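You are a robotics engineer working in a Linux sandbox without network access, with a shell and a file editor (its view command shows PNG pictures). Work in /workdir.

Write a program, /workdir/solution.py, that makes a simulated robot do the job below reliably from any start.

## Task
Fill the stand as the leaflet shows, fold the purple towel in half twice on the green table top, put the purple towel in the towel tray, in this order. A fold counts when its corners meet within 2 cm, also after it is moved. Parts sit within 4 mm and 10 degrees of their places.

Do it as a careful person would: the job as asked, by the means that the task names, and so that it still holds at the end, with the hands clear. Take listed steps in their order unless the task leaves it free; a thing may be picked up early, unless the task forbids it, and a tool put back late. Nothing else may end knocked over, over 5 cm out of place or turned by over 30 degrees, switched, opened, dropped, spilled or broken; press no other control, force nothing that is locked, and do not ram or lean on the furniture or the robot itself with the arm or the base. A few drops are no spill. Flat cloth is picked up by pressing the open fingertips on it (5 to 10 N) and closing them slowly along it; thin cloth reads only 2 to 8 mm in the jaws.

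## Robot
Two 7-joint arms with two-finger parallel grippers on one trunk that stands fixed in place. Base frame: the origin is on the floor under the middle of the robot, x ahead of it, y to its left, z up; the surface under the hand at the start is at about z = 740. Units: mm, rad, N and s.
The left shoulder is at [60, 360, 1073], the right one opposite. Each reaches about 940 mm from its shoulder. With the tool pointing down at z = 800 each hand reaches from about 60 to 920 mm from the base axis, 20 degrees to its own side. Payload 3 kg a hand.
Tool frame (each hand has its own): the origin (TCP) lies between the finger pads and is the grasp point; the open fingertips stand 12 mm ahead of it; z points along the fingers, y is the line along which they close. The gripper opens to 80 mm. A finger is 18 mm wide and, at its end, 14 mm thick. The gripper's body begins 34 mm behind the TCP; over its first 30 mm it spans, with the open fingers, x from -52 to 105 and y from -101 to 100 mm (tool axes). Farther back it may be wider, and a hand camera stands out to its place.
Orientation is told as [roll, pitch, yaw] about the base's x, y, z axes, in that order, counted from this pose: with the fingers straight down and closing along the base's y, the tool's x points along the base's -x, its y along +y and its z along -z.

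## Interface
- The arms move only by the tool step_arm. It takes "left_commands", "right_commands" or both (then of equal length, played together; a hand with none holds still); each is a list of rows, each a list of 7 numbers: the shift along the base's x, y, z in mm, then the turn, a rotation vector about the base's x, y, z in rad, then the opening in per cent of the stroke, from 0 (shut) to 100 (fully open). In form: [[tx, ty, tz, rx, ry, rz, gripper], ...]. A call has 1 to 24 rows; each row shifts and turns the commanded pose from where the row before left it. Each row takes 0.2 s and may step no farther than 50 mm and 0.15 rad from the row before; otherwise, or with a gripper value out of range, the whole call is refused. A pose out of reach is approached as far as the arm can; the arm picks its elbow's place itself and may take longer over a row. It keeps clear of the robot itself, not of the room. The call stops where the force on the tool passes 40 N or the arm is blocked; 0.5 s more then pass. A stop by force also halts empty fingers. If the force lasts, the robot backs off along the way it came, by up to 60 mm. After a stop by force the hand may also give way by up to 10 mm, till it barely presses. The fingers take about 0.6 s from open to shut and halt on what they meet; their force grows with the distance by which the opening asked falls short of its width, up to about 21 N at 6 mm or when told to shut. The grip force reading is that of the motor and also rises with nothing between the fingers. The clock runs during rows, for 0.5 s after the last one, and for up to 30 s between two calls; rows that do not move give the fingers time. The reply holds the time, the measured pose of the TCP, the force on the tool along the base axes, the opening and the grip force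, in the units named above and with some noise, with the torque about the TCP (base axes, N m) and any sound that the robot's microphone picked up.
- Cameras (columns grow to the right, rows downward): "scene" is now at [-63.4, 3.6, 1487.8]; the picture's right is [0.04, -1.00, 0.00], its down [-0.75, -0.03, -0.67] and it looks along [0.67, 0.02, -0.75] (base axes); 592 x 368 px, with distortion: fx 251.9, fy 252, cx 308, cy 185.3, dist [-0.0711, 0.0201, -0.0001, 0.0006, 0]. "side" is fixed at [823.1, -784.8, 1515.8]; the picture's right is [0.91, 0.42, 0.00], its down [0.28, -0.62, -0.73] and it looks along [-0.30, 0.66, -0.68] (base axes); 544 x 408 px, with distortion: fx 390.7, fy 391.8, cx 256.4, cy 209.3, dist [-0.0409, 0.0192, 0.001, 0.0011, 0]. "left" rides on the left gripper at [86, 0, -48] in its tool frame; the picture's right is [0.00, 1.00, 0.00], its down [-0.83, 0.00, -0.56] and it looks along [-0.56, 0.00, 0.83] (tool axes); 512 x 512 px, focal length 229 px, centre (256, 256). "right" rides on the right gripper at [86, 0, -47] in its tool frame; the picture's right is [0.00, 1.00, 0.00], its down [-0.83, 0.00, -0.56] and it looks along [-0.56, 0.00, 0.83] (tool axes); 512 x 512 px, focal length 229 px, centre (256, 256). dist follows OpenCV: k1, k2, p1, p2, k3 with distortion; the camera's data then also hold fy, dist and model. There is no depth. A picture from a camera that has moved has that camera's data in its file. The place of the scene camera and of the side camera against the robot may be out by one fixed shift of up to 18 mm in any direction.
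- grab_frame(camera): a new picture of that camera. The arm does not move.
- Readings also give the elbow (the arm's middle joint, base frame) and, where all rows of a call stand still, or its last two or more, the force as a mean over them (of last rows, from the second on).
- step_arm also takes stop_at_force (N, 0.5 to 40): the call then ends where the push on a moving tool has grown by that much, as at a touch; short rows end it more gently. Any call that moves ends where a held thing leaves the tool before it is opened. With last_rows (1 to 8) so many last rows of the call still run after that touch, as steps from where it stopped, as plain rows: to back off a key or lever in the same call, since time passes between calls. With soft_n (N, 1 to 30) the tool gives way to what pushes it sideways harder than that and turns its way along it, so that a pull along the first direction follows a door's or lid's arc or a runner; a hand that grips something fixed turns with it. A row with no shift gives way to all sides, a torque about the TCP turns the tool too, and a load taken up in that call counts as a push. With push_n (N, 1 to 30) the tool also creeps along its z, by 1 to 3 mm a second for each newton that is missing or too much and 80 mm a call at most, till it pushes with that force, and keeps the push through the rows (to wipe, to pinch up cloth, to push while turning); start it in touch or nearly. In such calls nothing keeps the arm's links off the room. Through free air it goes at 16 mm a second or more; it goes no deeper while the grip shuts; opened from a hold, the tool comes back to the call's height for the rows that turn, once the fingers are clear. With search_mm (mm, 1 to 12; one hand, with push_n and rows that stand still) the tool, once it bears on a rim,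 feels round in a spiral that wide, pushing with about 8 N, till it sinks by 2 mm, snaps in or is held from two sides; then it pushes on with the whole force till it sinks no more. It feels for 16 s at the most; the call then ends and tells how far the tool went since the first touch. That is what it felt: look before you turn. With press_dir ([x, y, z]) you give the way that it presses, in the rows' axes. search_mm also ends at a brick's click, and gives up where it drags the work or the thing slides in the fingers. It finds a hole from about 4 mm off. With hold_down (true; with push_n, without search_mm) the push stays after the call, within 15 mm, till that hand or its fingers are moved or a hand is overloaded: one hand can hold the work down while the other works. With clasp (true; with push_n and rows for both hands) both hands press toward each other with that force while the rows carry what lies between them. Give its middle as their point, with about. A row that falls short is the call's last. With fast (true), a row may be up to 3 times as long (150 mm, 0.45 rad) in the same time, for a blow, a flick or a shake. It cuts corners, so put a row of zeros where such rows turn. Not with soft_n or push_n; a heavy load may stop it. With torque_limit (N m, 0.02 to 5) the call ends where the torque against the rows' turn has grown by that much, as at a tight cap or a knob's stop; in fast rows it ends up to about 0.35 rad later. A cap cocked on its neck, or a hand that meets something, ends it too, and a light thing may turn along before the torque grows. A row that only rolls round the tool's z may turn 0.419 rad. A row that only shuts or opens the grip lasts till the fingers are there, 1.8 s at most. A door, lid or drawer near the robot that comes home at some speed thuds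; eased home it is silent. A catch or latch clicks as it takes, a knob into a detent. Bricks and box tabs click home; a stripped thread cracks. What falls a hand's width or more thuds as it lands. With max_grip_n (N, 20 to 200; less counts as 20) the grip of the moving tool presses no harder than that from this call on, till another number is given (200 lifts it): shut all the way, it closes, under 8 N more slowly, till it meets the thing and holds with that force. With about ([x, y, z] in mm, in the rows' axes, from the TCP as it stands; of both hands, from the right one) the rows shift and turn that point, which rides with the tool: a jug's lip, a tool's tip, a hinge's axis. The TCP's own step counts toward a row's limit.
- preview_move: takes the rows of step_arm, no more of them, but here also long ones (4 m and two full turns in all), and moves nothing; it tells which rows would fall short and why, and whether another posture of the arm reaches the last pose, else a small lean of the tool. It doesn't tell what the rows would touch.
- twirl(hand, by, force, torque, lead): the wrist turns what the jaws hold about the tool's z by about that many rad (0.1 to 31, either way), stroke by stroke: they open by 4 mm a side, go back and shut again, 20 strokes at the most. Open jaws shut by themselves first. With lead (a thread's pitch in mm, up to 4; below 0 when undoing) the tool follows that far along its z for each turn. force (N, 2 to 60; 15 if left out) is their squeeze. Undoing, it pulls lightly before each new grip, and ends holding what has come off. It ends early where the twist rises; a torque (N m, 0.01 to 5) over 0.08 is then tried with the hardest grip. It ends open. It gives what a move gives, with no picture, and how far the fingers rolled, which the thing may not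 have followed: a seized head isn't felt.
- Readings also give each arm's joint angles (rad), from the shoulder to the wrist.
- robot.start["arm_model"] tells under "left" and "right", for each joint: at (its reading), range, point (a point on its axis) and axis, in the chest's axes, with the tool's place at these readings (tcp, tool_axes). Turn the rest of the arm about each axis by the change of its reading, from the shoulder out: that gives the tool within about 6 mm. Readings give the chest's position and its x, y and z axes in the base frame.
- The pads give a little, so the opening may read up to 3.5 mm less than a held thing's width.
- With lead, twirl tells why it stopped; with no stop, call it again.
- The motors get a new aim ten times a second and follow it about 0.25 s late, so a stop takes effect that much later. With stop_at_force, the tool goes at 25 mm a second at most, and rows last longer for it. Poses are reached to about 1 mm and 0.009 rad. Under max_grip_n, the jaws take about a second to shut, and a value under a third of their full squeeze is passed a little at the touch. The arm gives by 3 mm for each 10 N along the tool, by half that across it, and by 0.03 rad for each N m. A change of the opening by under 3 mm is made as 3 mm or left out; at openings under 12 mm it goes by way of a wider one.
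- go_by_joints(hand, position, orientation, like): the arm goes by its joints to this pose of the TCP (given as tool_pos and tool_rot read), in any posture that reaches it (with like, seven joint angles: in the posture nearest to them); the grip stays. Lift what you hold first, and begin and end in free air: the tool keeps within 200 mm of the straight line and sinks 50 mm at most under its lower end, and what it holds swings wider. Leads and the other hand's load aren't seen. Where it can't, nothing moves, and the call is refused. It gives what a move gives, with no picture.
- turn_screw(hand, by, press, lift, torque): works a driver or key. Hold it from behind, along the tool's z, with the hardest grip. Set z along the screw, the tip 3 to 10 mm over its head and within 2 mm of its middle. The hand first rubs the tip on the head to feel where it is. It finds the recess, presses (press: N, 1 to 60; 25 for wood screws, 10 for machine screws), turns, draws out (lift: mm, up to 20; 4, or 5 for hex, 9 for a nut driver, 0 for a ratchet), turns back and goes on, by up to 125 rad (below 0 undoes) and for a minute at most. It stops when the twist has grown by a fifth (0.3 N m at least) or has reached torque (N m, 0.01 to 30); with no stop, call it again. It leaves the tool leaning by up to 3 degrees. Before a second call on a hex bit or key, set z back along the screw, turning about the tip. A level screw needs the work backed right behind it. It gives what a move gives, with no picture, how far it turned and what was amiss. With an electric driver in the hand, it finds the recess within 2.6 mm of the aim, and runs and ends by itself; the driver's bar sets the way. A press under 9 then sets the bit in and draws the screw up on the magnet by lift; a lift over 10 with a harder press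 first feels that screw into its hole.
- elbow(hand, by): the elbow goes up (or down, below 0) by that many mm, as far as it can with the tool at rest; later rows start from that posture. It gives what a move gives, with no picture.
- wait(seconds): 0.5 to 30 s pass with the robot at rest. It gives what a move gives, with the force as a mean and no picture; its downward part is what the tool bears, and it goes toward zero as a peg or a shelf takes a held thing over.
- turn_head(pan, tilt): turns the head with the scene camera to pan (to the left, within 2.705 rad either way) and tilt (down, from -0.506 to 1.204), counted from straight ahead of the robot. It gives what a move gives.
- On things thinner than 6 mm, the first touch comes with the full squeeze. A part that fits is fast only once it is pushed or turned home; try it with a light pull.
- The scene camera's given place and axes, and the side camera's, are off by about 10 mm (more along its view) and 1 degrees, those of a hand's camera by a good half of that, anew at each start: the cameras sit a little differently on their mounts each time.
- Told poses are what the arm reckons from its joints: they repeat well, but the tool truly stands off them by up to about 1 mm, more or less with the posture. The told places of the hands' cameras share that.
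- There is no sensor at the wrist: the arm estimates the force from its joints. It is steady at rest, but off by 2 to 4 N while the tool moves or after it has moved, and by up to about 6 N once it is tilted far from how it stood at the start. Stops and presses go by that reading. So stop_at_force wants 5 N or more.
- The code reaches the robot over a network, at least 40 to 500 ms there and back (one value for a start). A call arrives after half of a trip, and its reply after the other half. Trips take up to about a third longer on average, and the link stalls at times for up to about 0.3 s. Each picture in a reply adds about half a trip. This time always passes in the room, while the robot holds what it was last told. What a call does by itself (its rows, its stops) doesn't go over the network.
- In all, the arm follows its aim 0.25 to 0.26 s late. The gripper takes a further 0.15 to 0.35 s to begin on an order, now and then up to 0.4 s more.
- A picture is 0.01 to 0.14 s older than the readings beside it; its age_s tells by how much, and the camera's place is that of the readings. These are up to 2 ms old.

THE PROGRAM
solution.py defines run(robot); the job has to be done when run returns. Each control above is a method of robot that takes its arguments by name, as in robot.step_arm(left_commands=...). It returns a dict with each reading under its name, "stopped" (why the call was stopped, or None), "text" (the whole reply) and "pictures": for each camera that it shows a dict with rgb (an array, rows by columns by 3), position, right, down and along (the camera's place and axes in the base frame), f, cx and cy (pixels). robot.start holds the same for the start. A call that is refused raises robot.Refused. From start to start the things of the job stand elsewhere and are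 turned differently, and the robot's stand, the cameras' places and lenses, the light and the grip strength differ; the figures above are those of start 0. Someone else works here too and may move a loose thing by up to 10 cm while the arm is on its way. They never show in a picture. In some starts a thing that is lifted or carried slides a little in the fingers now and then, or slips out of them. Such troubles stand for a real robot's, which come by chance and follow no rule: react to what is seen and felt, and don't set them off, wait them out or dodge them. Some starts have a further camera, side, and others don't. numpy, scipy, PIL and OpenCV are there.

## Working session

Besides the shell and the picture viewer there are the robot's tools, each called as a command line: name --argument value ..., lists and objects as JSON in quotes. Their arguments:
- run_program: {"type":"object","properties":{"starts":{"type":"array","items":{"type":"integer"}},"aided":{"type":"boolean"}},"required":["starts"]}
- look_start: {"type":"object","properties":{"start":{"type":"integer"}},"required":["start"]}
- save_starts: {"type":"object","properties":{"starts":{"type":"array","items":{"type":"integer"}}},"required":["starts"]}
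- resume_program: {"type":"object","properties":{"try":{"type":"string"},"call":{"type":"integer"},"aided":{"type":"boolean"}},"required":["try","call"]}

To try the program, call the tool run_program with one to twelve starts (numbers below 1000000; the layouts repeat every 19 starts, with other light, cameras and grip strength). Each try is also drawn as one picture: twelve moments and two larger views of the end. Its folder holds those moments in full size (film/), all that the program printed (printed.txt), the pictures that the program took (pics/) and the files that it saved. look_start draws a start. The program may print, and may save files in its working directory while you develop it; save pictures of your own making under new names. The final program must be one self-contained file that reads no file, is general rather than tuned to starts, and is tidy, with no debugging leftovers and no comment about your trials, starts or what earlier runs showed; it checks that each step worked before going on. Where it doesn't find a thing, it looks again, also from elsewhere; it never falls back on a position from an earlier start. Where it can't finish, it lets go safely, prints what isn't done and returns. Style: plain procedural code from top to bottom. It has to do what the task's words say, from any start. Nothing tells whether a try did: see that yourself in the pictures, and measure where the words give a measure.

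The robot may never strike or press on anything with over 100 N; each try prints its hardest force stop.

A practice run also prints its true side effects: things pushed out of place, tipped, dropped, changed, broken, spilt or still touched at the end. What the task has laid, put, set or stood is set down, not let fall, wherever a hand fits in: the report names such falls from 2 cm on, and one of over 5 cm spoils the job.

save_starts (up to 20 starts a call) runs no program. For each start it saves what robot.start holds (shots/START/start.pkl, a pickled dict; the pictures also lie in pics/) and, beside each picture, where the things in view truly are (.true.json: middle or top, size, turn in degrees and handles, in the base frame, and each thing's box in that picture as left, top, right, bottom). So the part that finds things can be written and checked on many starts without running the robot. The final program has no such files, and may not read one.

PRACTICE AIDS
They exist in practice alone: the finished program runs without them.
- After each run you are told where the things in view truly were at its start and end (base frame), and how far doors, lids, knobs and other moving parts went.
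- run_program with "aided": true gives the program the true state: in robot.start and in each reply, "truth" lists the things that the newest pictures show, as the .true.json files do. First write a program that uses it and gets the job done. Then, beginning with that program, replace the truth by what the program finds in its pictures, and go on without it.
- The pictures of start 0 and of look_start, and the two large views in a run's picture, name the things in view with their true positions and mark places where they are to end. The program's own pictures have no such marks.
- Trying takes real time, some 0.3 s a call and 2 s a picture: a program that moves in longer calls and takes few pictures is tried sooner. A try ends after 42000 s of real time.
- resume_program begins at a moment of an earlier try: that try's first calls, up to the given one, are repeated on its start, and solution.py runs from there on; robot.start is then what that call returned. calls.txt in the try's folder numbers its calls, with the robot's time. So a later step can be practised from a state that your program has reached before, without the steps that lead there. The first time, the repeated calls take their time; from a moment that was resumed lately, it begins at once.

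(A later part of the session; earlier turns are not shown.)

```bash
cd /workdir && cat src/p2_see.py
```

```text
# ---------------------------------------------------------------- pictures

# A pixel's tone is log(red / green), log(blue / green) and log(green), counted from the table's.
GREEN, WHITE, WOOD, PINK, PURPLE, ORANGE, YELLOW, BLUE, GREY = (1 << bit for bit in range(9))
PALETTE = {GREEN: (0.0, 0.0), WHITE: (0.17, 0.07), WOOD: (0.38, -0.30), PINK: (0.45, 0.15),
           PURPLE: (0.45, 0.48), ORANGE: (0.74, -0.64), YELLOW: (0.29, -0.90), BLUE: (-0.32, 0.48)}
ANY = 511
# Mixes of red, green and blue that grow across an edge.
BRIGHTER, DARKER, LESS_RED, LESS_PALE = (0.6, 0.4, 0.0), (-0.7, -0.3, 0.0), (-1.0, 1.0, 0.0), (0.0, -0.5, -0.5)


def read_picture(bot, hand, picture):
    rgb = cv2.GaussianBlur(np.asarray(picture["rgb"], np.float32), (0, 0), 0.7)
    logs = np.log(rgb + 6)
    tone = np.dstack([logs[..., 0] - logs[..., 1], logs[..., 2] - logs[..., 1], logs[..., 1]])
    sparse = tone[::4, ::4].reshape(-1, 3)
    green = sparse[(sparse[:, 0] < 0) & (sparse[:, 0] - sparse[:, 1] < 0.3) & (sparse[:, 1] < -0.05)
                   & (sparse[:, 0] + sparse[:, 1] < -0.24) & (sparse[:, 2] > 3.8)]
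    if len(green) > 600:
        bot.table_tone[hand] = np.median(green, axis=0)
    tone -= bot.table_tone[hand]
    distances = [(tone[..., 0] - a) ** 2 + (tone[..., 1] - b) ** 2 for a, b in PALETTE.values()]
    colour = np.array(list(PALETTE), np.uint16)[np.argmin(distances, axis=0)]
    colour[(colour == WHITE) & (tone[..., 2] < -0.35)] = GREY
    pose, half_gap = tool_pose(bot, hand), finger_gap(bot, hand) / 2
    own_outline = np.array([(12, half_gap, 15), (-10, half_gap - 3, 12), (25, 0, -34)]) @ tool_axes(pose).T + pose[:3]
    view = SimpleNamespace(hand=hand, rgb=rgb, tone=tone, colour=colour, focal=float(picture["f"]),
                           centre=np.array([picture["cx"], picture["cy"]], float) - 0.5, own_outline=own_outline,
                           told_origin=np.array(picture["position"], float),
                           told_axes=np.array([picture[k] for k in ("right", "down", "along")], float))
    return correct_view(view, bot.mount_error[hand])


def correct_view(view, error):
    """Apply the mount error of the camera: a shift in mm and a turn in mrad, in its own axes."""
    view.origin = view.told_origin + error[:3] @ view.told_axes
    view.axes = Rotation.from_rotvec(error[3:] / 1000).as_matrix() @ view.told_axes
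    return view


def look(bot, hand):
    return read_picture(bot, hand, bot.robot.grab_frame(camera=hand)["pictures"][hand])


def project(view, points):
    local = (points - view.origin) @ view.axes.T
    return view.focal * local[..., :2] / np.maximum(local[..., 2:], 1e-3) + view.centre


def in_sight(view, pixels):
    """Which pixels lie in the picture, clear of the hand's own fingers and body."""
    fingertip, pad, body = project(view, view.own_outline)
    aside = np.abs(pixels[..., 0] - view.centre[0])
    last_row = np.where(aside < pad[0] - view.centre[0] - abs(body[0] - view.centre[0]),
                        min(body[1], 2 * view.centre[1] - 1), fingertip[1] - 4)
    return (aside < view.centre[0] - 1) & (pixels[..., 1] >= 1) & (pixels[..., 1] <= last_row)


def colours_at(view, points):
    """The colour seen toward each point; 0 where the point is not in sight."""
    pixels = project(view, points)
    seen = in_sight(view, pixels)
    index = np.where(seen[..., None], pixels + 0.5, 0).astype(int)
    return view.colour[index[..., 1], index[..., 0]] * seen


def table_points(view, z=TABLE):
    """For each pixel, the x and y at which its ray comes down to this height."""
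    rows, columns = np.indices(view.colour.shape)
    rays = at_height((np.dstack([columns, rows]) - view.centre) / view.focal, 1.0) @ view.axes
    return view.origin[:2] + rays[..., :2] * (z - view.origin[2]) / np.minimum(rays[..., 2:], -1e-3)


def viewpoint(target, yaw, pitch, distance, right=0.0, down=-0.2):
    """The tool pose whose camera has the target at this distance and place in the picture."""
    pose = pose_at((0, 0), 0, yaw, pitch)
    ray = unit(np.array([-0.56 - 0.83 * down, right, 0.83 - 0.56 * down]))
    pose[:3] = target - tool_axes(pose) @ (CAMERA_IN_TOOL + distance * ray)
    return pose


# ---------------------------------------------------------------- shapes of the things

def circle(radius, z, count, centre=(0, 0)):
    """Points of a level circle and their outward normals."""
    normals = at_height(heading(np.arange(count) * 2 * np.pi / count).T, 0)
    return at_height(centre, TABLE + z) + radius * normals, normals


def rectangle(x0, x1, y0, y1, z, count, sides=range(4)):
    """Points on the sides of a level rectangle and their outward normals."""
    corners = np.array([(x1, y0), (x1, y1), (x0, y1), (x0, y0), (x1, y0)], float)
    shares = np.linspace(0.12, 0.88, count)[:, None]
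    points = [corners[i] + shares * (corners[i + 1] - corners[i]) for i in sides]
    normals = [np.tile(heading(i * np.pi / 2), (count, 1)) for i in sides]
    return at_height(np.vstack(points), TABLE + z), at_height(np.vstack(normals), 0)


def facing_up(points):
    points = np.atleast_2d(np.array(points, float))
    return points, np.tile([0.0, 0.0, 1.0], (len(points), 1))


def surface(patches, turns=0.0):
    """A thing's look: points, normals and the colours they may show, and the turns to try."""
    return SimpleNamespace(points=np.vstack([p for (p, _), _ in patches]),
                           normals=np.vstack([n for (_, n), _ in patches]),
                           colours=np.concatenate([[c] * len(p) for (p, _), c in patches]).astype(np.uint16),
                           turns=np.atleast_1d(turns))


def outline(inner=(), outer=()):
    """A thing's edges: points, normals and the mix that grows outward across each.

    An outer edge counts only where the wall under it is hidden.
    """
    pieces = [*inner, *outer]
    points = np.vstack([p for (p, _), _ in pieces])
    return SimpleNamespace(points=points, normals=np.vstack([n for (_, n), _ in pieces]),
                           mixes=np.vstack([[mix] * len(p) for (p, _), mix in pieces]),
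                           inner=np.arange(len(points)) < sum(len(p) for (p, _), _ in inner))


def column(radius, height):
    """Points all over an upright cylinder."""
    return np.vstack([circle(radius, z, int(radius) + 4)[0] for z in np.arange(height, 0, -14)])


ALL_ROUND = np.arange(-np.pi, np.pi, np.pi / 24)
HALF_ROUND = ALL_ROUND[12:36]
STAND_TOP = TABLE + 22
STAND_FLOOR = TABLE + 6
BEAKER_HOLE = (0.0, 63.5)
BOTTLE_HOLES = {ORANGE: (-43.0, -6.5), BLUE: (0.0, -6.5), YELLOW: (43.0, -6.5)}
SOAP_DISH = (0.0, -65.3)

STAND = SimpleNamespace(
    name="stand",
    look=surface([(facing_up(lattice([0, -56, -28, 28, 56], [22, 30], [STAND_TOP])), WOOD),
                  (facing_up(lattice([-56, -38, 38, 56], [50, 70, 90], [STAND_TOP])), WOOD),
                  (facing_up(lattice([-56, -20, 20, 56], [-55, -72, -90], [STAND_FLOOR])), WOOD | PINK),
                  (facing_up(circle(5, 17, 8, BOTTLE_HOLES[BLUE])[0]), BLUE | GREY | WHITE),
                  (facing_up(rectangle(-76, 76, -109, 109, 12, 7)[0]), ANY - WOOD)], ALL_ROUND),
    edges=outline(inner=[(circle(25.7, 22, 36, BEAKER_HOLE), BRIGHTER),
                         *((circle(14.4, 22, 20, hole), BRIGHTER) for hole in BOTTLE_HOLES.values()),
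                         (rectangle(-34.4, 34.4, -88.8, -41.7, 14, 8), BRIGHTER)],
                  outer=[(rectangle(-64, 64, -34, 97.5, 22, 16, range(3)), LESS_RED)]),
    hull=np.vstack([lattice(np.linspace(-64, 64, 12), np.linspace(-34, 98, 12), [STAND_TOP]),
                    rectangle(-38, 38, -92, -38, 14, 9)[0], rectangle(-64, 64, -98, -34, 6, 12)[0]]))

TRAY_FLOOR = TABLE + 4
TRAY = SimpleNamespace(
    name="tray",
    look=surface([(facing_up(lattice([0, -60, 60], [0, -100, 100], [TRAY_FLOOR])), WHITE | GREY | PURPLE),
                  (facing_up(rectangle(-100, 100, -140, 140, 15, 8)[0]), WHITE | GREY),
                  (facing_up(rectangle(-122, 122, -162, 162, 15, 8)[0]), GREEN | PURPLE)], HALF_ROUND),
    edges=outline(outer=[(rectangle(-110, 110, -150, 150, 25, 30), DARKER)]),
    hull=np.vstack([rectangle(-110, 110, -150, 150, 25, 20)[0], lattice([-108, 108], [-148, 148], [TABLE + 25])]))


def on_leaflet(across, up):
    """Points of the leaning leaflet, from the middle of its lower edge."""
    spots = lattice(across, up)
    return np.c_[0.47 * spots[:, 1], spots[:, 0], TABLE + 0.88 * spots[:, 1]]


LEAFLET = SimpleNamespace(
    name="leaflet",
    look=surface([(facing_up(on_leaflet(np.linspace(-200, 200, 20), [7])), WHITE),
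                  (facing_up(on_leaflet([-202, 202], [20, 40, 70, 100, 140, 180, 230, 280])), WHITE),
                  (facing_up(lattice([-8], np.linspace(-200, 200, 20), [TABLE])), GREEN),
                  (facing_up(lattice([0, 5, 10], [-220, 220], [TABLE])), GREEN)], np.linspace(-0.5, 0.5, 11)),
    hull=np.vstack([on_leaflet(np.linspace(-212, 212, 29), np.linspace(0, 302, 21)),
                    lattice(np.linspace(0, 195, 14), [-212, 212], [TABLE + 5])]))


def round_part(name, hint, upright, lying, edges, hull, width, grip_height, seat):
    """A part that stands on a round foot. When it lies, its top points along its x."""
    height, radius = hull[:, 2].max() - TABLE, width / 2
    laid_hull = np.c_[hull[:, 2] - TABLE - height / 2, hull[:, 1], TABLE + radius - hull[:, 0]]
    return SimpleNamespace(
        name=name, hint=hint, seat=seat,
        upright=SimpleNamespace(look=upright, edges=edges, hull=hull, height=height, grip_height=grip_height,
                                holds=[(0.0, 0.0, width)]),
        lying=SimpleNamespace(look=lying, edges=None, hull=laid_hull, height=width, grip_height=radius + 3.5,
                              holds=[(np.pi, height / 2 - grip_height, width), (0.0, 0.0, width)]))


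def bottle(name, colour):
    cap = np.vstack([[0, 0, TABLE + 76], circle(5.5, 76, 8)[0]])
    hint = surface([(facing_up(circle(10, z, 6)[0]), colour) for z in (6, 13, 52)])
    upright = surface([(facing_up(cap), WHITE), (facing_up(circle(12, 56, 12)[0]), colour),
                       (circle(13.3, 8, 12), colour), (circle(13.3, 34, 8), WHITE | GREY),
                       (facing_up(circle(17, 76, 8)[0]), ANY - WHITE)])
    lying = surface([(facing_up(lattice([-6, 4, -14, 28, 35], [0, -5, 5], [TABLE + 23])), WHITE | GREY),
                     (facing_up(lattice([-35, -28, -22, 14, 18], [0, -8, 8], [TABLE + 24])), colour),
                     (facing_up(rectangle(-43, 43, -18, 18, 13, 4)[0]), ANY - colour - WHITE)], ALL_ROUND)
    return round_part(name, hint, upright, lying, outline(outer=[(circle(9, 76, 28), LESS_PALE)]),
                      np.vstack([column(13.5, 60), circle(9, 76, 12)[0]]), 27.0, 50.0, BOTTLE_HOLES[colour])


def beaker():
    hint = surface([(facing_up(circle(radius, 35, 10)[0]), WHITE | GREY) for radius in (14, 21)])
    upright = surface([(facing_up(circle(24.2, 75, 20)[0]), WHITE), (facing_up(circle(9, 75, 8)[0]), GREY | GREEN),
                       (facing_up(circle(15, 75, 8)[0]), GREY | WHITE), (circle(25, 40, 8), WHITE | GREY),
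                       (facing_up(circle(33, 75, 16)[0]), GREEN | GREY | PURPLE | WOOD)])
    lying = surface([(facing_up(lattice([0, -17, 17, -34, 34], [0, -15, 15], [TABLE + 46])), WHITE),
                     (facing_up(rectangle(-42, 42, -30, 30, 35, 5)[0]), GREEN | PURPLE | WOOD)], HALF_ROUND)
    edges = outline(inner=[(circle(22.9, 75, 36), BRIGHTER)], outer=[(circle(25.3, 75, 36), DARKER)])
    return round_part("beaker", hint, upright, lying, edges, column(25.7, 75), 51.0, 56.0, BEAKER_HOLE)


def soap():
    look = surface([(facing_up(lattice([0, -27, 27], [0, -16, 16], [TABLE + 22])), PINK),
                    (facing_up(rectangle(-28, 28, -17, 17, 22, 4)[0]), PINK),
                    (facing_up(rectangle(-39, 39, -28, 28, 11, 4)[0]), ANY - PINK)], HALF_ROUND)
    holds = [(turn, offset, 64.0) for turn in (np.pi / 2, -np.pi / 2) for offset in (0.0, -7.0)]
    upright = SimpleNamespace(look=look, edges=outline(outer=[(rectangle(-32, 32, -21, 21, 18, 12), LESS_RED)]),
                              hull=lattice(np.linspace(-32, 32, 7), np.linspace(-21, 21, 5), [TABLE + 22]),
                              height=22.0, grip_height=23.0, holds=holds + [(0.0, 0.0, 42.0), (np.pi, 0.0, 42.0)])
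    return SimpleNamespace(name="soap", hint=surface([(facing_up(circle(14, 20, 12)[0]), PINK)]), seat=SOAP_DISH,
                           upright=upright, lying=None)


def leaflet_parts():
    """The parts, in the order of the leaflet's steps."""
    return [beaker(), bottle("shampoo", ORANGE), bottle("bath foam", BLUE), bottle("lotion", YELLOW), soap()]


# ---------------------------------------------------------------- finding things

def likeness(views, shape, spots, yaw, lift=0.0):
    """For each spot, the share of the shape's points in sight that show their colour there."""
    normals = turned(shape.normals, yaw)
    points = turned(shape.points, yaw)[None] + at_height(spots, lift)[:, None]
    hits, seen = np.zeros(len(spots)), np.zeros(len(spots))
    for view in views:
        colours = colours_at(view, points)
        colours[np.einsum("spk,pk->sp", view.origin - points, normals) <= 0] = 0
        hits += np.count_nonzero(colours & shape.colours, axis=1)
        seen += np.count_nonzero(colours, axis=1)
    return hits / np.maximum(seen, 0.6 * len(shape.points))


def find(views, shape, spots, spacing, lift=0.0):
    """The place among the spots where the shape fits the views best, and its likeness."""
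    if len(shape.turns) > 1:
        middles = at_height(spots, shape.points[0, 2] + lift)
        spots = spots[np.any([colours_at(view, middles) > GREEN for view in views], axis=0)]
    if not len(spots):
        return np.zeros(3), 0.0
    scores = np.array([likeness(views, shape, spots, yaw, lift) for yaw in shape.turns])
    turn, spot = np.unravel_index(scores.argmax(), scores.shape)
    steps = np.linspace(-1.5, 1.5, 9)
    turns = shape.turns[turn] + (steps * 0.09 if len(shape.turns) > 1 else np.zeros(1))
    spots = spots[spot] + lattice(steps * spacing, steps * spacing)
    scores = np.array([likeness(views, shape, spots, yaw, lift) for yaw in turns])
    turn, spot = np.nonzero(scores >= scores.max() - 0.02)
    return np.r_[spots[spot].mean(axis=0), turns[turn].mean()], scores.max()


def spots_round(xy, reach, spacing):
    steps = np.arange(-reach, reach + 1, spacing)
    return np.asarray(xy[:2]) + lattice(steps, steps)


def trace_edges(view, edges, place, reach, lift=0.0):
    """Where the edges show in the view: which were found, their pixels and normals there."""
    points = placed(edges.points, place) + [0, 0, lift]
    normals = turned(edges.normals, place[2])
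    pixels = project(view, points)
    along = project(view, points + np.cross(normals, [0, 0, 1])) - pixels
    across = along[:, ::-1] * [-1, 1] / np.linalg.norm(along, axis=1, keepdims=True)
    across *= np.sign(np.sum((project(view, points + normals) - pixels) * across, axis=1, keepdims=True))
    offsets = np.arange(-reach - 1, reach + 1.01, 0.5)
    probes = pixels[:, None] + across[:, None] * offsets[:, None]
    values = sum(map_coordinates(view.rgb[..., k], [probes[..., 1], probes[..., 0]], order=1, mode="nearest")
                 * edges.mixes[:, k:k + 1] for k in range(3))
    slope = values[:, 2:] - values[:, :-2]
    peak = np.argmax(slope[:, 1:-1], axis=1) + 1
    before, best, after = (slope[np.arange(len(peak)), peak + k] for k in (-1, 0, 1))
    shift = offsets[peak + 1] + np.clip((before - after) / np.minimum(before - 2 * best + after, -1e-6), -2, 2) / 4
    wall_hidden = np.sum((view.origin - points) * normals, axis=1) < 0
    found = (best > 3) & in_sight(view, pixels) & (edges.inner | wall_hidden)
    return found, (pixels + across * shift[:, None])[found], across[found]


def edge_errors(view, edges, place, lift, traced):
    found, pixels, across = traced
    return np.sum((project(view, placed(edges.points[found], place) + [0, 0, lift]) - pixels) * across, axis=1)


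def fit_edges(view, edges, place, lift=0.0, loose_height=False):
    """The place refined on the edges in the view, the height shift, and the share of edges that agree."""
    guess = np.r_[place, lift]
    stiffness = np.array([0.01, 0.01, 0.5, 0.02 if loose_height else 100.0])
    for reach in (9, 6, 3, 2):
        traced = trace_edges(view, edges, guess[:3], reach, guess[3])
        if traced[0].sum() < 12:
            return place, lift, 0.0
        start = np.r_[guess[:3], lift]
        guess = least_squares(lambda v: np.r_[edge_errors(view, edges, v[:3], v[3], traced), (v - start) * stiffness],
                              guess, loss="cauchy", f_scale=reach / 5, x_scale=[1, 1, 0.01, 1]).x
    agree = np.abs(edge_errors(view, edges, guess[:3], guess[3], traced)) < 0.85
    return guess[:3], guess[3], agree.sum() / len(edges.points)


def calibrate(bot, views, thing):
    """Find how a hand's camera truly sits, from its views of a thing; tells whether that worked."""
    def errors(values):
        misses = [edge_errors(correct_view(view, values[4:]), thing.edges, values[:3], values[3], edges)
                  for view, edges in traced]
        return np.concatenate(misses + [values[4:] * (0.06, 0.06, 0.02, 0.03, 0.03, 0.03), values[3:4]])

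    values = np.r_[thing.place, np.zeros(7)]
    for lifts, reach in (((0, -10, 10, -20, 20), 32), ((0,), 8)):
        traced = []
        for view in views:
            rough = [(*find([view], thing.look, spots_round(values, reach, 8), 6, lift), lift) for lift in lifts]
            place, _, lift = max(rough, key=lambda found: found[1])
            place, lift, agree = fit_edges(view, thing.edges, place, lift, loose_height=True)
            place[2] = near_angle(place[2], thing.place[2], np.pi)
            if agree > 0.3:
                traced.append((view, trace_edges(view, thing.edges, place, 2, lift)))
        if len(traced) < 4:
            return False
        values = least_squares(errors, values, loss="soft_l1", f_scale=0.5).x
        values = least_squares(errors, values, loss="cauchy", f_scale=0.4).x
        views = [correct_view(view, values[4:]) for view in views]
    if np.median(np.abs(errors(values))) > 0.35:
        return False
    thing.place, bot.mount_error[views[0].hand] = values[:3], values[4:]
    return True
```

```bash
cd /workdir && cat src/p4_spread.py src/p5_fold.py src/p9_run.py
```

```text
# ---------------------------------------------------------------- seeing the towel

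TOWEL_LENGTH, TOWEL_WIDTH = 457.0, 274.0
DIAGONAL = float(np.hypot(TOWEL_LENGTH, TOWEL_WIDTH))
CELL = 2.0
SPACING = 3.0


def sample(view, layer, points):
    """A layer of the view toward the points; not a number where they are out of sight."""
    pixels = project(view, points)
    values = map_coordinates(layer, [pixels[..., 1], pixels[..., 0]], order=1, mode="nearest")
    return np.where(in_sight(view, pixels), values, np.nan)


def even_outline(points):
    """A closed line as evenly spaced points, counterclockwise."""
    points = gaussian_filter1d(points, 1.0, axis=0, mode="wrap")
    points = points if cv2.contourArea(points.astype(np.float32), True) > 0 else points[::-1]
    points = np.vstack([points, points[:1]])
    lengths = np.r_[0, np.cumsum(np.linalg.norm(np.diff(points, axis=0), axis=1))]
    marks = np.arange(0, lengths[-1], SPACING)
    return np.c_[np.interp(marks, lengths, points[:, 0]), np.interp(marks, lengths, points[:, 1])]


def fit_line(points):
    """The direction of the best line, from the first point to the last, and the scatter about it."""
    _, spread, directions = np.linalg.svd(points - points.mean(axis=0))
    return directions[0] * np.sign(directions[0] @ (points[-1] - points[0])), spread[1] / np.sqrt(len(points))


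def outline_corners(outline, cloth):
    """Where the outline juts out: the tip, its angle and legs, the way inward and how unlike a flat corner it is."""
    back, ahead = np.roll(outline, 12, axis=0) - outline, np.roll(outline, -12, axis=0) - outline
    angles = (np.arctan2(back[:, 1], back[:, 0]) - np.arctan2(ahead[:, 1], ahead[:, 0])) % (2 * np.pi)
    corners = []
    for index in np.flatnonzero((angles == minimum_filter1d(angles, 21, mode="wrap")) & (angles < 2.4)):
        legs, scatter = zip(*(fit_line(np.take(outline, index + way * np.arange(3, 24), axis=0, mode="wrap"))
                              for way in (1, -1)))
        near = cloth[np.linalg.norm(cloth - outline[index], axis=1) < 60]
        corners.append(SimpleNamespace(tip=outline[index], angle=angles[index], legs=legs,
                                       inward=unit(near.mean(axis=0) - outline[index]),
                                       flaw=abs(legs[0] @ legs[1]) / 0.3 + max(scatter) / 3))
    return corners


def towel_shape(scene, views, z=TABLE + 4):
    """What the views show of the towel from above, at this height; None where they show none."""
    (x0, y0), (x1, y1) = scene.table
    xs, ys = np.arange(x0 - 40, x1, CELL), np.arange(y0, y1, CELL)
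    cells = lattice(xs, ys).reshape(len(xs), len(ys), 2)
    tint = np.fmin.reduce([sample(view, view.tone[..., :2].min(axis=2), at_height(cells, z)) for view in views])
    patch = binary_fill_holes(largest_patch(tint > 0.24))
    if patch.sum() * CELL ** 2 < 5000:
        return None
    fine = cv2.resize(patch.astype(np.uint8) * 255, None, fx=4, fy=4, interpolation=cv2.INTER_LINEAR) > 127
    border = max(cv2.findContours(fine.astype(np.uint8), cv2.RETR_EXTERNAL, cv2.CHAIN_APPROX_NONE)[0], key=len)
    outline = even_outline(cells[0, 0] + CELL * (border[::4, 0, ::-1] - 1.5) / 4)
    cloth = cells[patch]
    place, half = best_rectangle(outline)
    return SimpleNamespace(views=views, outline=outline, cloth=cloth, middle=cloth.mean(axis=0), place=place,
                           size=2 * half, area=len(cloth) * CELL ** 2, corners=outline_corners(outline, cloth),
                           whole=np.isfinite(tint[binary_dilation(patch)]).all())


def best_rectangle(outline):
    """The rectangle that fits the outline: its place, with y along its length, and its half sizes."""
    middle, sizes, degrees = cv2.minAreaRect(outline.astype(np.float32))
    yaw = near_angle(np.radians(degrees) + (np.pi / 2 if sizes[0] > sizes[1] else 0), 0.0, np.pi)
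    fit = least_squares(lambda v: np.max(np.abs(turned(outline - v[:2], -v[2])) - v[3:], axis=1),
                        [*middle, yaw, min(sizes) / 2, max(sizes) / 2], loss="soft_l1", x_scale=[1, 1, 0.01, 1, 1])
    return fit.x[:3], fit.x[3:]


def raggedness(towel):
    """How far the outline and its rectangle lie from each other at the worst."""
    local, half = turned(towel.outline - towel.place[:2], -towel.place[2]), towel.size / 2
    at_corners = np.linalg.norm(local - lattice([-1, 1], [-1, 1])[:, None] * half, axis=2).min(axis=1)
    return max(np.abs(np.max(np.abs(local) - half, axis=1)).max(), at_corners.max())


def lies_flat(towel):
    return np.abs(towel.size - (TOWEL_WIDTH, TOWEL_LENGTH)).max() < 10 and raggedness(towel) < 12


def edge_share(towel, start, end):
    """The share of the line between two points along which an edge of the cloth shows."""
    across = np.arange(-20, 21, 2.0)[:, None] * heading(bearing(end - start) + np.pi / 2)
    probes = at_height(np.linspace(start, end, 36)[3:-3, None] + across, TABLE + 8)
    values = np.array([sample(view, view.tone[..., 2], probes) for view in towel.views])
    return np.mean(np.any(np.abs(values[..., 2:] - values[..., :-2]) > 0.07, axis=(0, 2)))


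def within_reach(hand, pose):
    """The pose, shifted toward the shoulder or away from it as far as the arm needs."""
    for _ in range(40):
        outward = pose[:2] - shoulder(hand)[:2]
        if reach_margin(hand, pose) < 10:
            pose = shifted(pose, 10 * unit(outward) * np.sign(400 - np.linalg.norm(outward)))
    return pose


def see_towel(bot, scene, z=TABLE + 4):
    """Look at the towel from above with both hands."""
    views = []
    for shift in (0, 0, -120, 120):
        middle = scene.towel[:, :2].mean(axis=0) if len(scene.towel) else np.array([520.0, -50.0])
        spots = {hand: middle + (60 + shift, 170 * SIDE[hand]) for hand in HANDS}
        travel(bot, {hand: within_reach(hand, pose_at(spots[hand], 1110, 0.0, 0.3)) for hand in HANDS}, opening=STROKE)
        views += [look(bot, hand) for hand in HANDS]
        towel = towel_shape(scene, views, z)
        scene.towel = at_height(towel.cloth[::40], TABLE + 10) if towel else np.zeros((0, 3))
        if towel and towel.whole:
            follow_furnishings(scene, views)
            return towel
    raise Unfinished("the towel was not found")


def follow_furnishings(scene, views):
    """Note where the views show that the tray or the stand has been moved."""
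    for thing in (scene.tray, scene.stand):
        if likeness(views, thing.look, thing.place[None, :2], thing.place[2])[0] < 0.7:
            place, score = find(views, thing.look, spots_round(thing.place, 120, 10), 10)
            if score > 0.8:
                note_place(scene, thing, place)


# ---------------------------------------------------------------- handling cloth

LAYER = 5.0
TOUCH = TABLE + 15
PINCH_GAP = 42.0
HEM = PINCH_GAP / 2 + 10
INSET = 22.0
DRAG = 55.0
LEAN = 0.28


def holding(bot):
    """The hands that have cloth between their shut fingers."""
    return [hand for hand in HANDS if not bot.opening[hand] and finger_gap(bot, hand) > 1.2]


def pinch(bot, poses, gap=PINCH_GAP):
    """Press the open fingertips on the cloth and close them along it."""
    if travel(bot, {hand: raised(pose, 25) for hand, pose in poses.items()}, opening=gap):
        move(bot, poses, step=5, stop_at_force=7, max_grip_n=200)
        set_fingers(bot, poses, [gap] * 5, push_n=8)
        set_fingers(bot, poses, [*np.arange(gap - 3.6, 5, -3.6), 0], push_n=8)
        set_fingers(bot, poses, [0])


def take_hold(bot, scene, poses, inward):
    """Pinch with each hand, going farther inward where it gets no cloth; tells whether all hold some."""
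    points = obstacles(scene)
    for deeper, wider, turn in ((0, 0, 0.0), (10, 8, 0.0), (22, 16, 0.5)):
        tries = {hand: shifted(pose, deeper * inward[hand]) + [0, 0, 0, turn * SIDE[hand], 0, 0]
                 for hand, pose in poses.items() if hand not in holding(bot)}
        if tries and hands_fit(tries, points, 5, PINCH_GAP + wider):
            pinch(bot, tries, PINCH_GAP + wider)
            move(bot, {hand: raised(tool_pose(bot, hand), 15) for hand in tries})
    return set(poses) <= set(holding(bot))


def release(bot, hands, forward=np.zeros(2), gap=PINCH_GAP):
    """Open the fingers, with the rear one staying in place, and lift them off the cloth."""
    shift = forward * (gap / 2 - 4) / 4
    send(bot, {hand: [[*map(float, shift), 0, 0, 0, 0, 100 * (4 + (gap + 4) * share) / STROKE]
                      for share in (0.25, 0.5, 0.75, 1.0)] for hand in hands})
    poses = {hand: tool_pose(bot, hand) for hand in hands}
    move(bot, {hand: [raised(pose, 20), at_level(pose, max(pose[2] + 20, TRAVEL))] for hand, pose in poses.items()},
         step=30)


def drape_way(end, forward, hang):
    """The poses that lay cloth, which hangs this far down from the hand, by drawing it forward to the end."""
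    run = hang + DRAG - (end[2] - TABLE)
    stations = ((run + 55, hang + 24), (run, hang), (run - 60, hang - 25), (run - 110, hang - 60))
    return [at_level(shifted(end, -back * forward), TABLE + height) for back, height in stations] + [end]


def edge_poses(mat, across, span, z):
    """Both hands on a line along the mat, closing across it, with their cameras outward."""
    return {hand: pose_at(placed((across, SIDE[hand] * span / 2), mat), z, mat[2] - SIDE[hand] * np.pi / 2, LEAN)
            for hand in HANDS}


def hands_fit(poses, points, room, gap=PINCH_GAP):
    return all(can_take(hand, pose) and clearance(pose, gap, points) > room for hand, pose in poses.items())


def choose_mat(scene, near_length, far_length):
    """The place for a towel of these lengths along its near and its far side, with y along them."""
    points = obstacles(scene)
    plan_view = points[np.unique(np.round(points[:, :2] / 12), axis=0, return_index=True)[1], :2]
    half = TOWEL_WIDTH / 2
    corners = np.array([(-half, near_length / 2), (-half, -near_length / 2), (half, far_length / 2), (half, -far_length / 2)])
    front = scene.table[0, 0]

    def rate(spots, yaw):
        local = turned(plan_view, -yaw) - turned(spots, -yaw)[:, None]
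        length = (near_length + far_length) / 2 + (far_length - near_length) * local[..., 0] / TOWEL_WIDTH
        room = np.maximum(np.abs(local[..., 0]) - half, np.abs(local[..., 1]) - length / 2).min(axis=1)
        room = np.minimum(room, spots[:, 0] + turned(corners, yaw)[:, 0].min() - front)
        worth = np.minimum(room, 35) - 20 * abs(yaw) - 0.03 * np.linalg.norm(spots - (front + 190, 0), axis=1)
        return [(value, np.r_[spot, yaw]) for value, spot in zip(worth, spots)]

    def workable(mat):
        lines = (HEM - half, 0, half - HEM) if near_length == far_length else (HEM - half,)
        return all(hands_fit(edge_poses(mat, across, near_length - 2 * INSET, TOUCH), points, 12) for across in lines)

    def best(options):
        return next((mat for _, mat in sorted(options, key=lambda option: -option[0])[:1500] if workable(mat)), None)

    spots = lattice(np.arange(front + 130, 760, 15), np.arange(-210, 211, 15))
    rough = best([option for yaw in np.radians(np.arange(-30, 31, 10)) for option in rate(spots, yaw)])
    if rough is None:
        raise Unfinished("there is no room to spread the towel")
    return best([option for turn in (-0.09, 0, 0.09) for option in rate(spots_round(rough, 24, 3), rough[2] + turn)])


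# ---------------------------------------------------------------- spreading the towel

def span_of(bot):
    return np.linalg.norm(tool_pose(bot, "left")[:3] - tool_pose(bot, "right")[:3])


def lay_between_hands(bot, mat, lead, longest):
    """Draw the towel taut between both hands, hanging free, and lay it down forward (lead 1) or backward (-1)."""
    forward, hang, across = lead * heading(mat[2]), TOWEL_WIDTH - HEM + 12, lead * (TOWEL_WIDTH / 2 - HEM)

    def ways(span):
        return {hand: [within_reach(hand, pose) for pose in drape_way(end, forward, hang)]
                for hand, end in edge_poses(mat, across, span, TOUCH + 3).items()}

    def starts(span):
        return {hand: way[0] for hand, way in ways(span).items()}

    poses = {hand: tool_pose(bot, hand) for hand in HANDS}
    move(bot, {hand: [at_level((3 * poses[hand] + start) / 4, max(poses[hand][2], TABLE + 170)), start]
               for hand, start in starts(min(span_of(bot), longest) - 8).items()}, step=30)
    taut = len(holding(bot)) < 2 or not move(bot, starts(longest), step=2.5, stop_at_force=6)
    move(bot, ways(span_of(bot) - 8 * taut), step=22)
    release(bot, HANDS, forward)


def corner_pose(scene, hand, spot, yaw, turns=(0, 0.3, -0.3, 0.6, -0.6)):
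    """A pose to pinch at the spot with about this yaw that keeps clear of other things; None if there is none."""
    points = obstacles(scene)
    tries = [pose_at(spot, TOUCH, wrist_yaw(hand, spot, yaw + turn), lean) for turn in turns for lean in (LEAN, 0.0)]
    return next((pose for pose in tries if hands_fit({hand: pose}, points, 10)), None)


def tip_pose(scene, hand, corner):
    """A pose to pinch across a corner, if it can be with the camera toward the tip."""
    return corner_pose(scene, hand, corner.tip + 40 * corner.inward, bearing(corner.inward),
                       (0, 0.4, -0.4, 0.8, -0.8, np.pi, np.pi + 0.5, np.pi - 0.5))


def plan_edges(scene, towel):
    """Pairs of corners that look like the ends of a long edge, the best first, with the poses to pinch them."""
    plans = []
    for right, left in permutations(towel.corners, 2):
        chord = left.tip - right.tip
        distance, along = np.linalg.norm(chord), unit(chord)
        flat = [corner for corner, way in ((right, along), (left, -along))
                if corner.flaw < 1.4 and max(leg @ way for leg in corner.legs) > 0.97]
        if not (flat and along[1] > 0.55 and -75 < distance - TOWEL_LENGTH < 25):
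            continue
        forward = turned(along, -np.pi / 2)
        lead = -np.sign(flat[0].inward @ forward)
        corners, poses = {"left": left, "right": right}, {}
        for hand, corner in corners.items():
            square = -SIDE[hand] * INSET * along - lead * HEM * forward
            spot = corner.tip + (square if corner.flaw < 1.4 else 40 * corner.inward)
            poses[hand] = corner_pose(scene, hand, spot, bearing(-SIDE[hand] * along))
        if all(pose is not None for pose in poses.values()):
            worth = 3 * edge_share(towel, right.tip, left.tip) + len(flat) - abs(distance - TOWEL_LENGTH) / 60
            plans.append(SimpleNamespace(worth=worth, poses=poses, lead=lead,
                                         inward={hand: corner.inward for hand, corner in corners.items()}))
    return sorted(plans, key=lambda plan: -plan.worth)


def take_corner(bot, scene, towel):
    """Pinch the likeliest true corner with one hand; returns that hand, or None."""
    for corner in sorted(towel.corners, key=lambda c: 70 * c.angle + 30 * min(c.flaw, 2)
                         - np.linalg.norm(c.tip - towel.middle)):
        for hand in HANDS if corner.tip[1] > 60 else HANDS[::-1]:
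            pose = tip_pose(scene, hand, corner)
            if pose is not None:
                travel(bot, {OTHER[hand]: rest_pose(OTHER[hand])})
                return hand if take_hold(bot, scene, {hand: pose}, {hand: corner.inward}) else None
    raise Unfinished("no corner of the towel is in reach")


def take_lowest_tip(bot, scene, mat, hand):
    """Hang the towel from the hand, trail its lowest tip onto the table and pinch that with the other hand."""
    other, now = OTHER[hand], tool_pose(bot, hand)
    forward = SIDE[hand] * heading(mat[2] + np.pi / 2)
    end = pose_at(mat[:2] + 130 * forward, TABLE + 290, mat[2] - SIDE[hand] * np.pi / 2)
    way = np.array(drape_way(end, forward, DIAGONAL - 25))
    way += within_reach(hand, way[0]) - way[0]
    move(bot, {hand: [raised(now, 80), at_level((now + way[0]) / 2, TABLE + 400), way[0]]}, step=30)
    move(bot, {hand: way[1:]}, step=22)
    over_tip = pose_at(way[-1, :2] - 280 * forward, TABLE + 220, wrist_yaw(other, mat, end[3] + np.pi))
    if hand not in holding(bot) or not travel(bot, {other: within_reach(other, over_tip)}, opening=STROKE):
        return False
    lying = towel_shape(scene, [look(bot, other)], TABLE + 8)
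    tips = [corner for corner in lying.corners if (way[-1, :2] - corner.tip) @ forward > 60] if lying else []
    for corner in sorted(tips, key=lambda corner: corner.tip @ forward + 25 * corner.angle):
        pose = tip_pose(scene, other, corner)
        if pose is not None:
            return take_hold(bot, scene, {other: pose}, {other: corner.inward})
    return False


def give_up_hold(bot):
    """Lower what the hands still hold onto the table and open them."""
    for hand in HANDS:
        if not bot.opening[hand]:
            if hand in holding(bot):
                move(bot, {hand: at_level(tool_pose(bot, hand), TABLE + 50)}, step=25)
            release(bot, [hand])


def spread_towel(bot, scene):
    """Lift and lay the towel by its corners until it lies flat.

    Held by two opposite corners it comes to lie folded along the diagonal, which shows the ends of a long edge.
    Held by those it comes to lie open.
    """
    best_area, idle = 0.0, 0
    for _ in range(14):
        towel = see_towel(bot, scene)
        if lies_flat(towel):
            return towel
        idle = 0 if towel.area > 1.05 * best_area else idle + 1
        best_area = max(best_area, towel.area)
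        plans = plan_edges(scene, towel) if idle < 3 else []
        if plans:
            mat = choose_mat(scene, TOWEL_LENGTH, TOWEL_LENGTH)
            if take_hold(bot, scene, plans[0].poses, plans[0].inward):
                lay_between_hands(bot, mat, plans[0].lead, TOWEL_LENGTH - 2 * INSET)
        else:
            mat, best_area = choose_mat(scene, DIAGONAL, DIAGONAL - 140), 0.0
            hand = take_corner(bot, scene, towel)
            if hand and take_lowest_tip(bot, scene, mat, hand):
                lay_between_hands(bot, mat, -1, DIAGONAL - 70)
        give_up_hold(bot)
        scene.towel = at_height(mat[None, :2], TABLE)
    raise Unfinished("the towel could not be spread")


# ---------------------------------------------------------------- folding the towel

def rectangle_corners(towel):
    """The outline's four corners: near and far at its right end, near and far at its left end."""
    corners = []
    for along, across in lattice([-1, 1], [-1, 1]):
        index = np.argmax(towel.outline @ turned((across, along), towel.place[2]))
        legs = [np.take(towel.outline, index + way * np.arange(3, 12), axis=0, mode="wrap") for way in (1, -1)]
        local = [turned(leg - towel.place[:2], -towel.place[2]) for leg in legs]
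        side, end = local if along * across < 0 else local[::-1]
        corners.append(placed((side[:, 0].mean(), end[:, 1].mean()), towel.place))
    return np.reshape(corners, (2, 2, 2))


def lift_and_lay(bot, ends, forward, hang, gap):
    """Lift the pinched middle until both halves hang side by side, and lay them down one on the other."""
    ways = {hand: np.array(drape_way(end, forward, hang - 14)) for hand, end in ends.items()}
    for way in ways.values():
        way[:, 5] = -np.sign(heading(way[0, 3] + np.pi / 2) @ forward) * np.minimum((way[:, 2] - TABLE) / 82, 1.1)
        way[0, 2] += 8
    _pics(bot, ends)
    if not move(bot, {hand: [at_level(tool_pose(bot, hand), TABLE + hang + 25), way[0]] for hand, way in ways.items()}, step=25):
        raise Unfinished("lost")
    _pics(bot, ends)
    move(bot, {hand: way[1:] for hand, way in ways.items()}, step=20)
    _pics(bot, ends)
    held = len(holding(bot)) == len(ends)
    release(bot, ends, forward, gap)
    return held


def fold_lengthwise(bot, scene, towel):
    """Bring the long edges together."""
    mat = choose_mat(scene, TOWEL_LENGTH, TOWEL_LENGTH)
    right, left = rectangle_corners(towel).mean(axis=1)
    log("mids", right, left)
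    line, span = np.r_[(right + left) / 2, bearing(left - right) - np.pi / 2], np.linalg.norm(left - right) - 2 * INSET
    pinch(bot, edge_poses(line, 0, span, TOUCH), 48)
    if len(holding(bot)) < 2:
        return False
    ends = edge_poses(mat, 15 - TOWEL_WIDTH / 4, span + 2, TABLE + 40)
    return lift_and_lay(bot, ends, -heading(mat[2]), TOWEL_WIDTH / 2 + 5, 42)


def fold_crosswise(bot, scene, strip, offset=0, gap=78):
    """Bring the ends of the strip together."""
    forward = heading(strip.place[2] + np.pi / 2)
    travel(bot, {"left": rest_pose("left")})
    pinch(bot, {"right": pose_at(strip.place[:2] - offset * forward, TOUCH + LAYER, strip.place[2])}, gap)
    if not holding(bot):
        return False
    end = pose_at(strip.place[:2] + 65 * forward, TABLE + 50, strip.place[2])
    return lift_and_lay(bot, {"right": end}, forward, TOWEL_LENGTH / 2 - 5, gap - 6)


# ---------------------------------------------------------------- the job

def begin(robot):
    bot = SimpleNamespace(robot=robot, reply=robot.start, opening={hand: STROKE for hand in HANDS},
                          table_tone={hand: np.array([-0.13, -0.23, 4.87]) for hand in HANDS},
                          mount_error={hand: np.zeros(6) for hand in HANDS})
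    scene = SimpleNamespace(table=None, stand=STAND, tray=TRAY, leaflet=LEAFLET, parts=leaflet_parts(),
                            towel=np.zeros((0, 3)))
    for part in scene.parts:
        part.place, part.stance, part.seated = None, part.upright, False
    return bot, scene


def run(robot):
    bot, scene = begin(robot)
    try:
        look_round(bot, scene)
        fill_stand(bot, scene)
        spread_towel(bot, scene)
    except Unfinished as trouble:
        print("Not done:", trouble)
```

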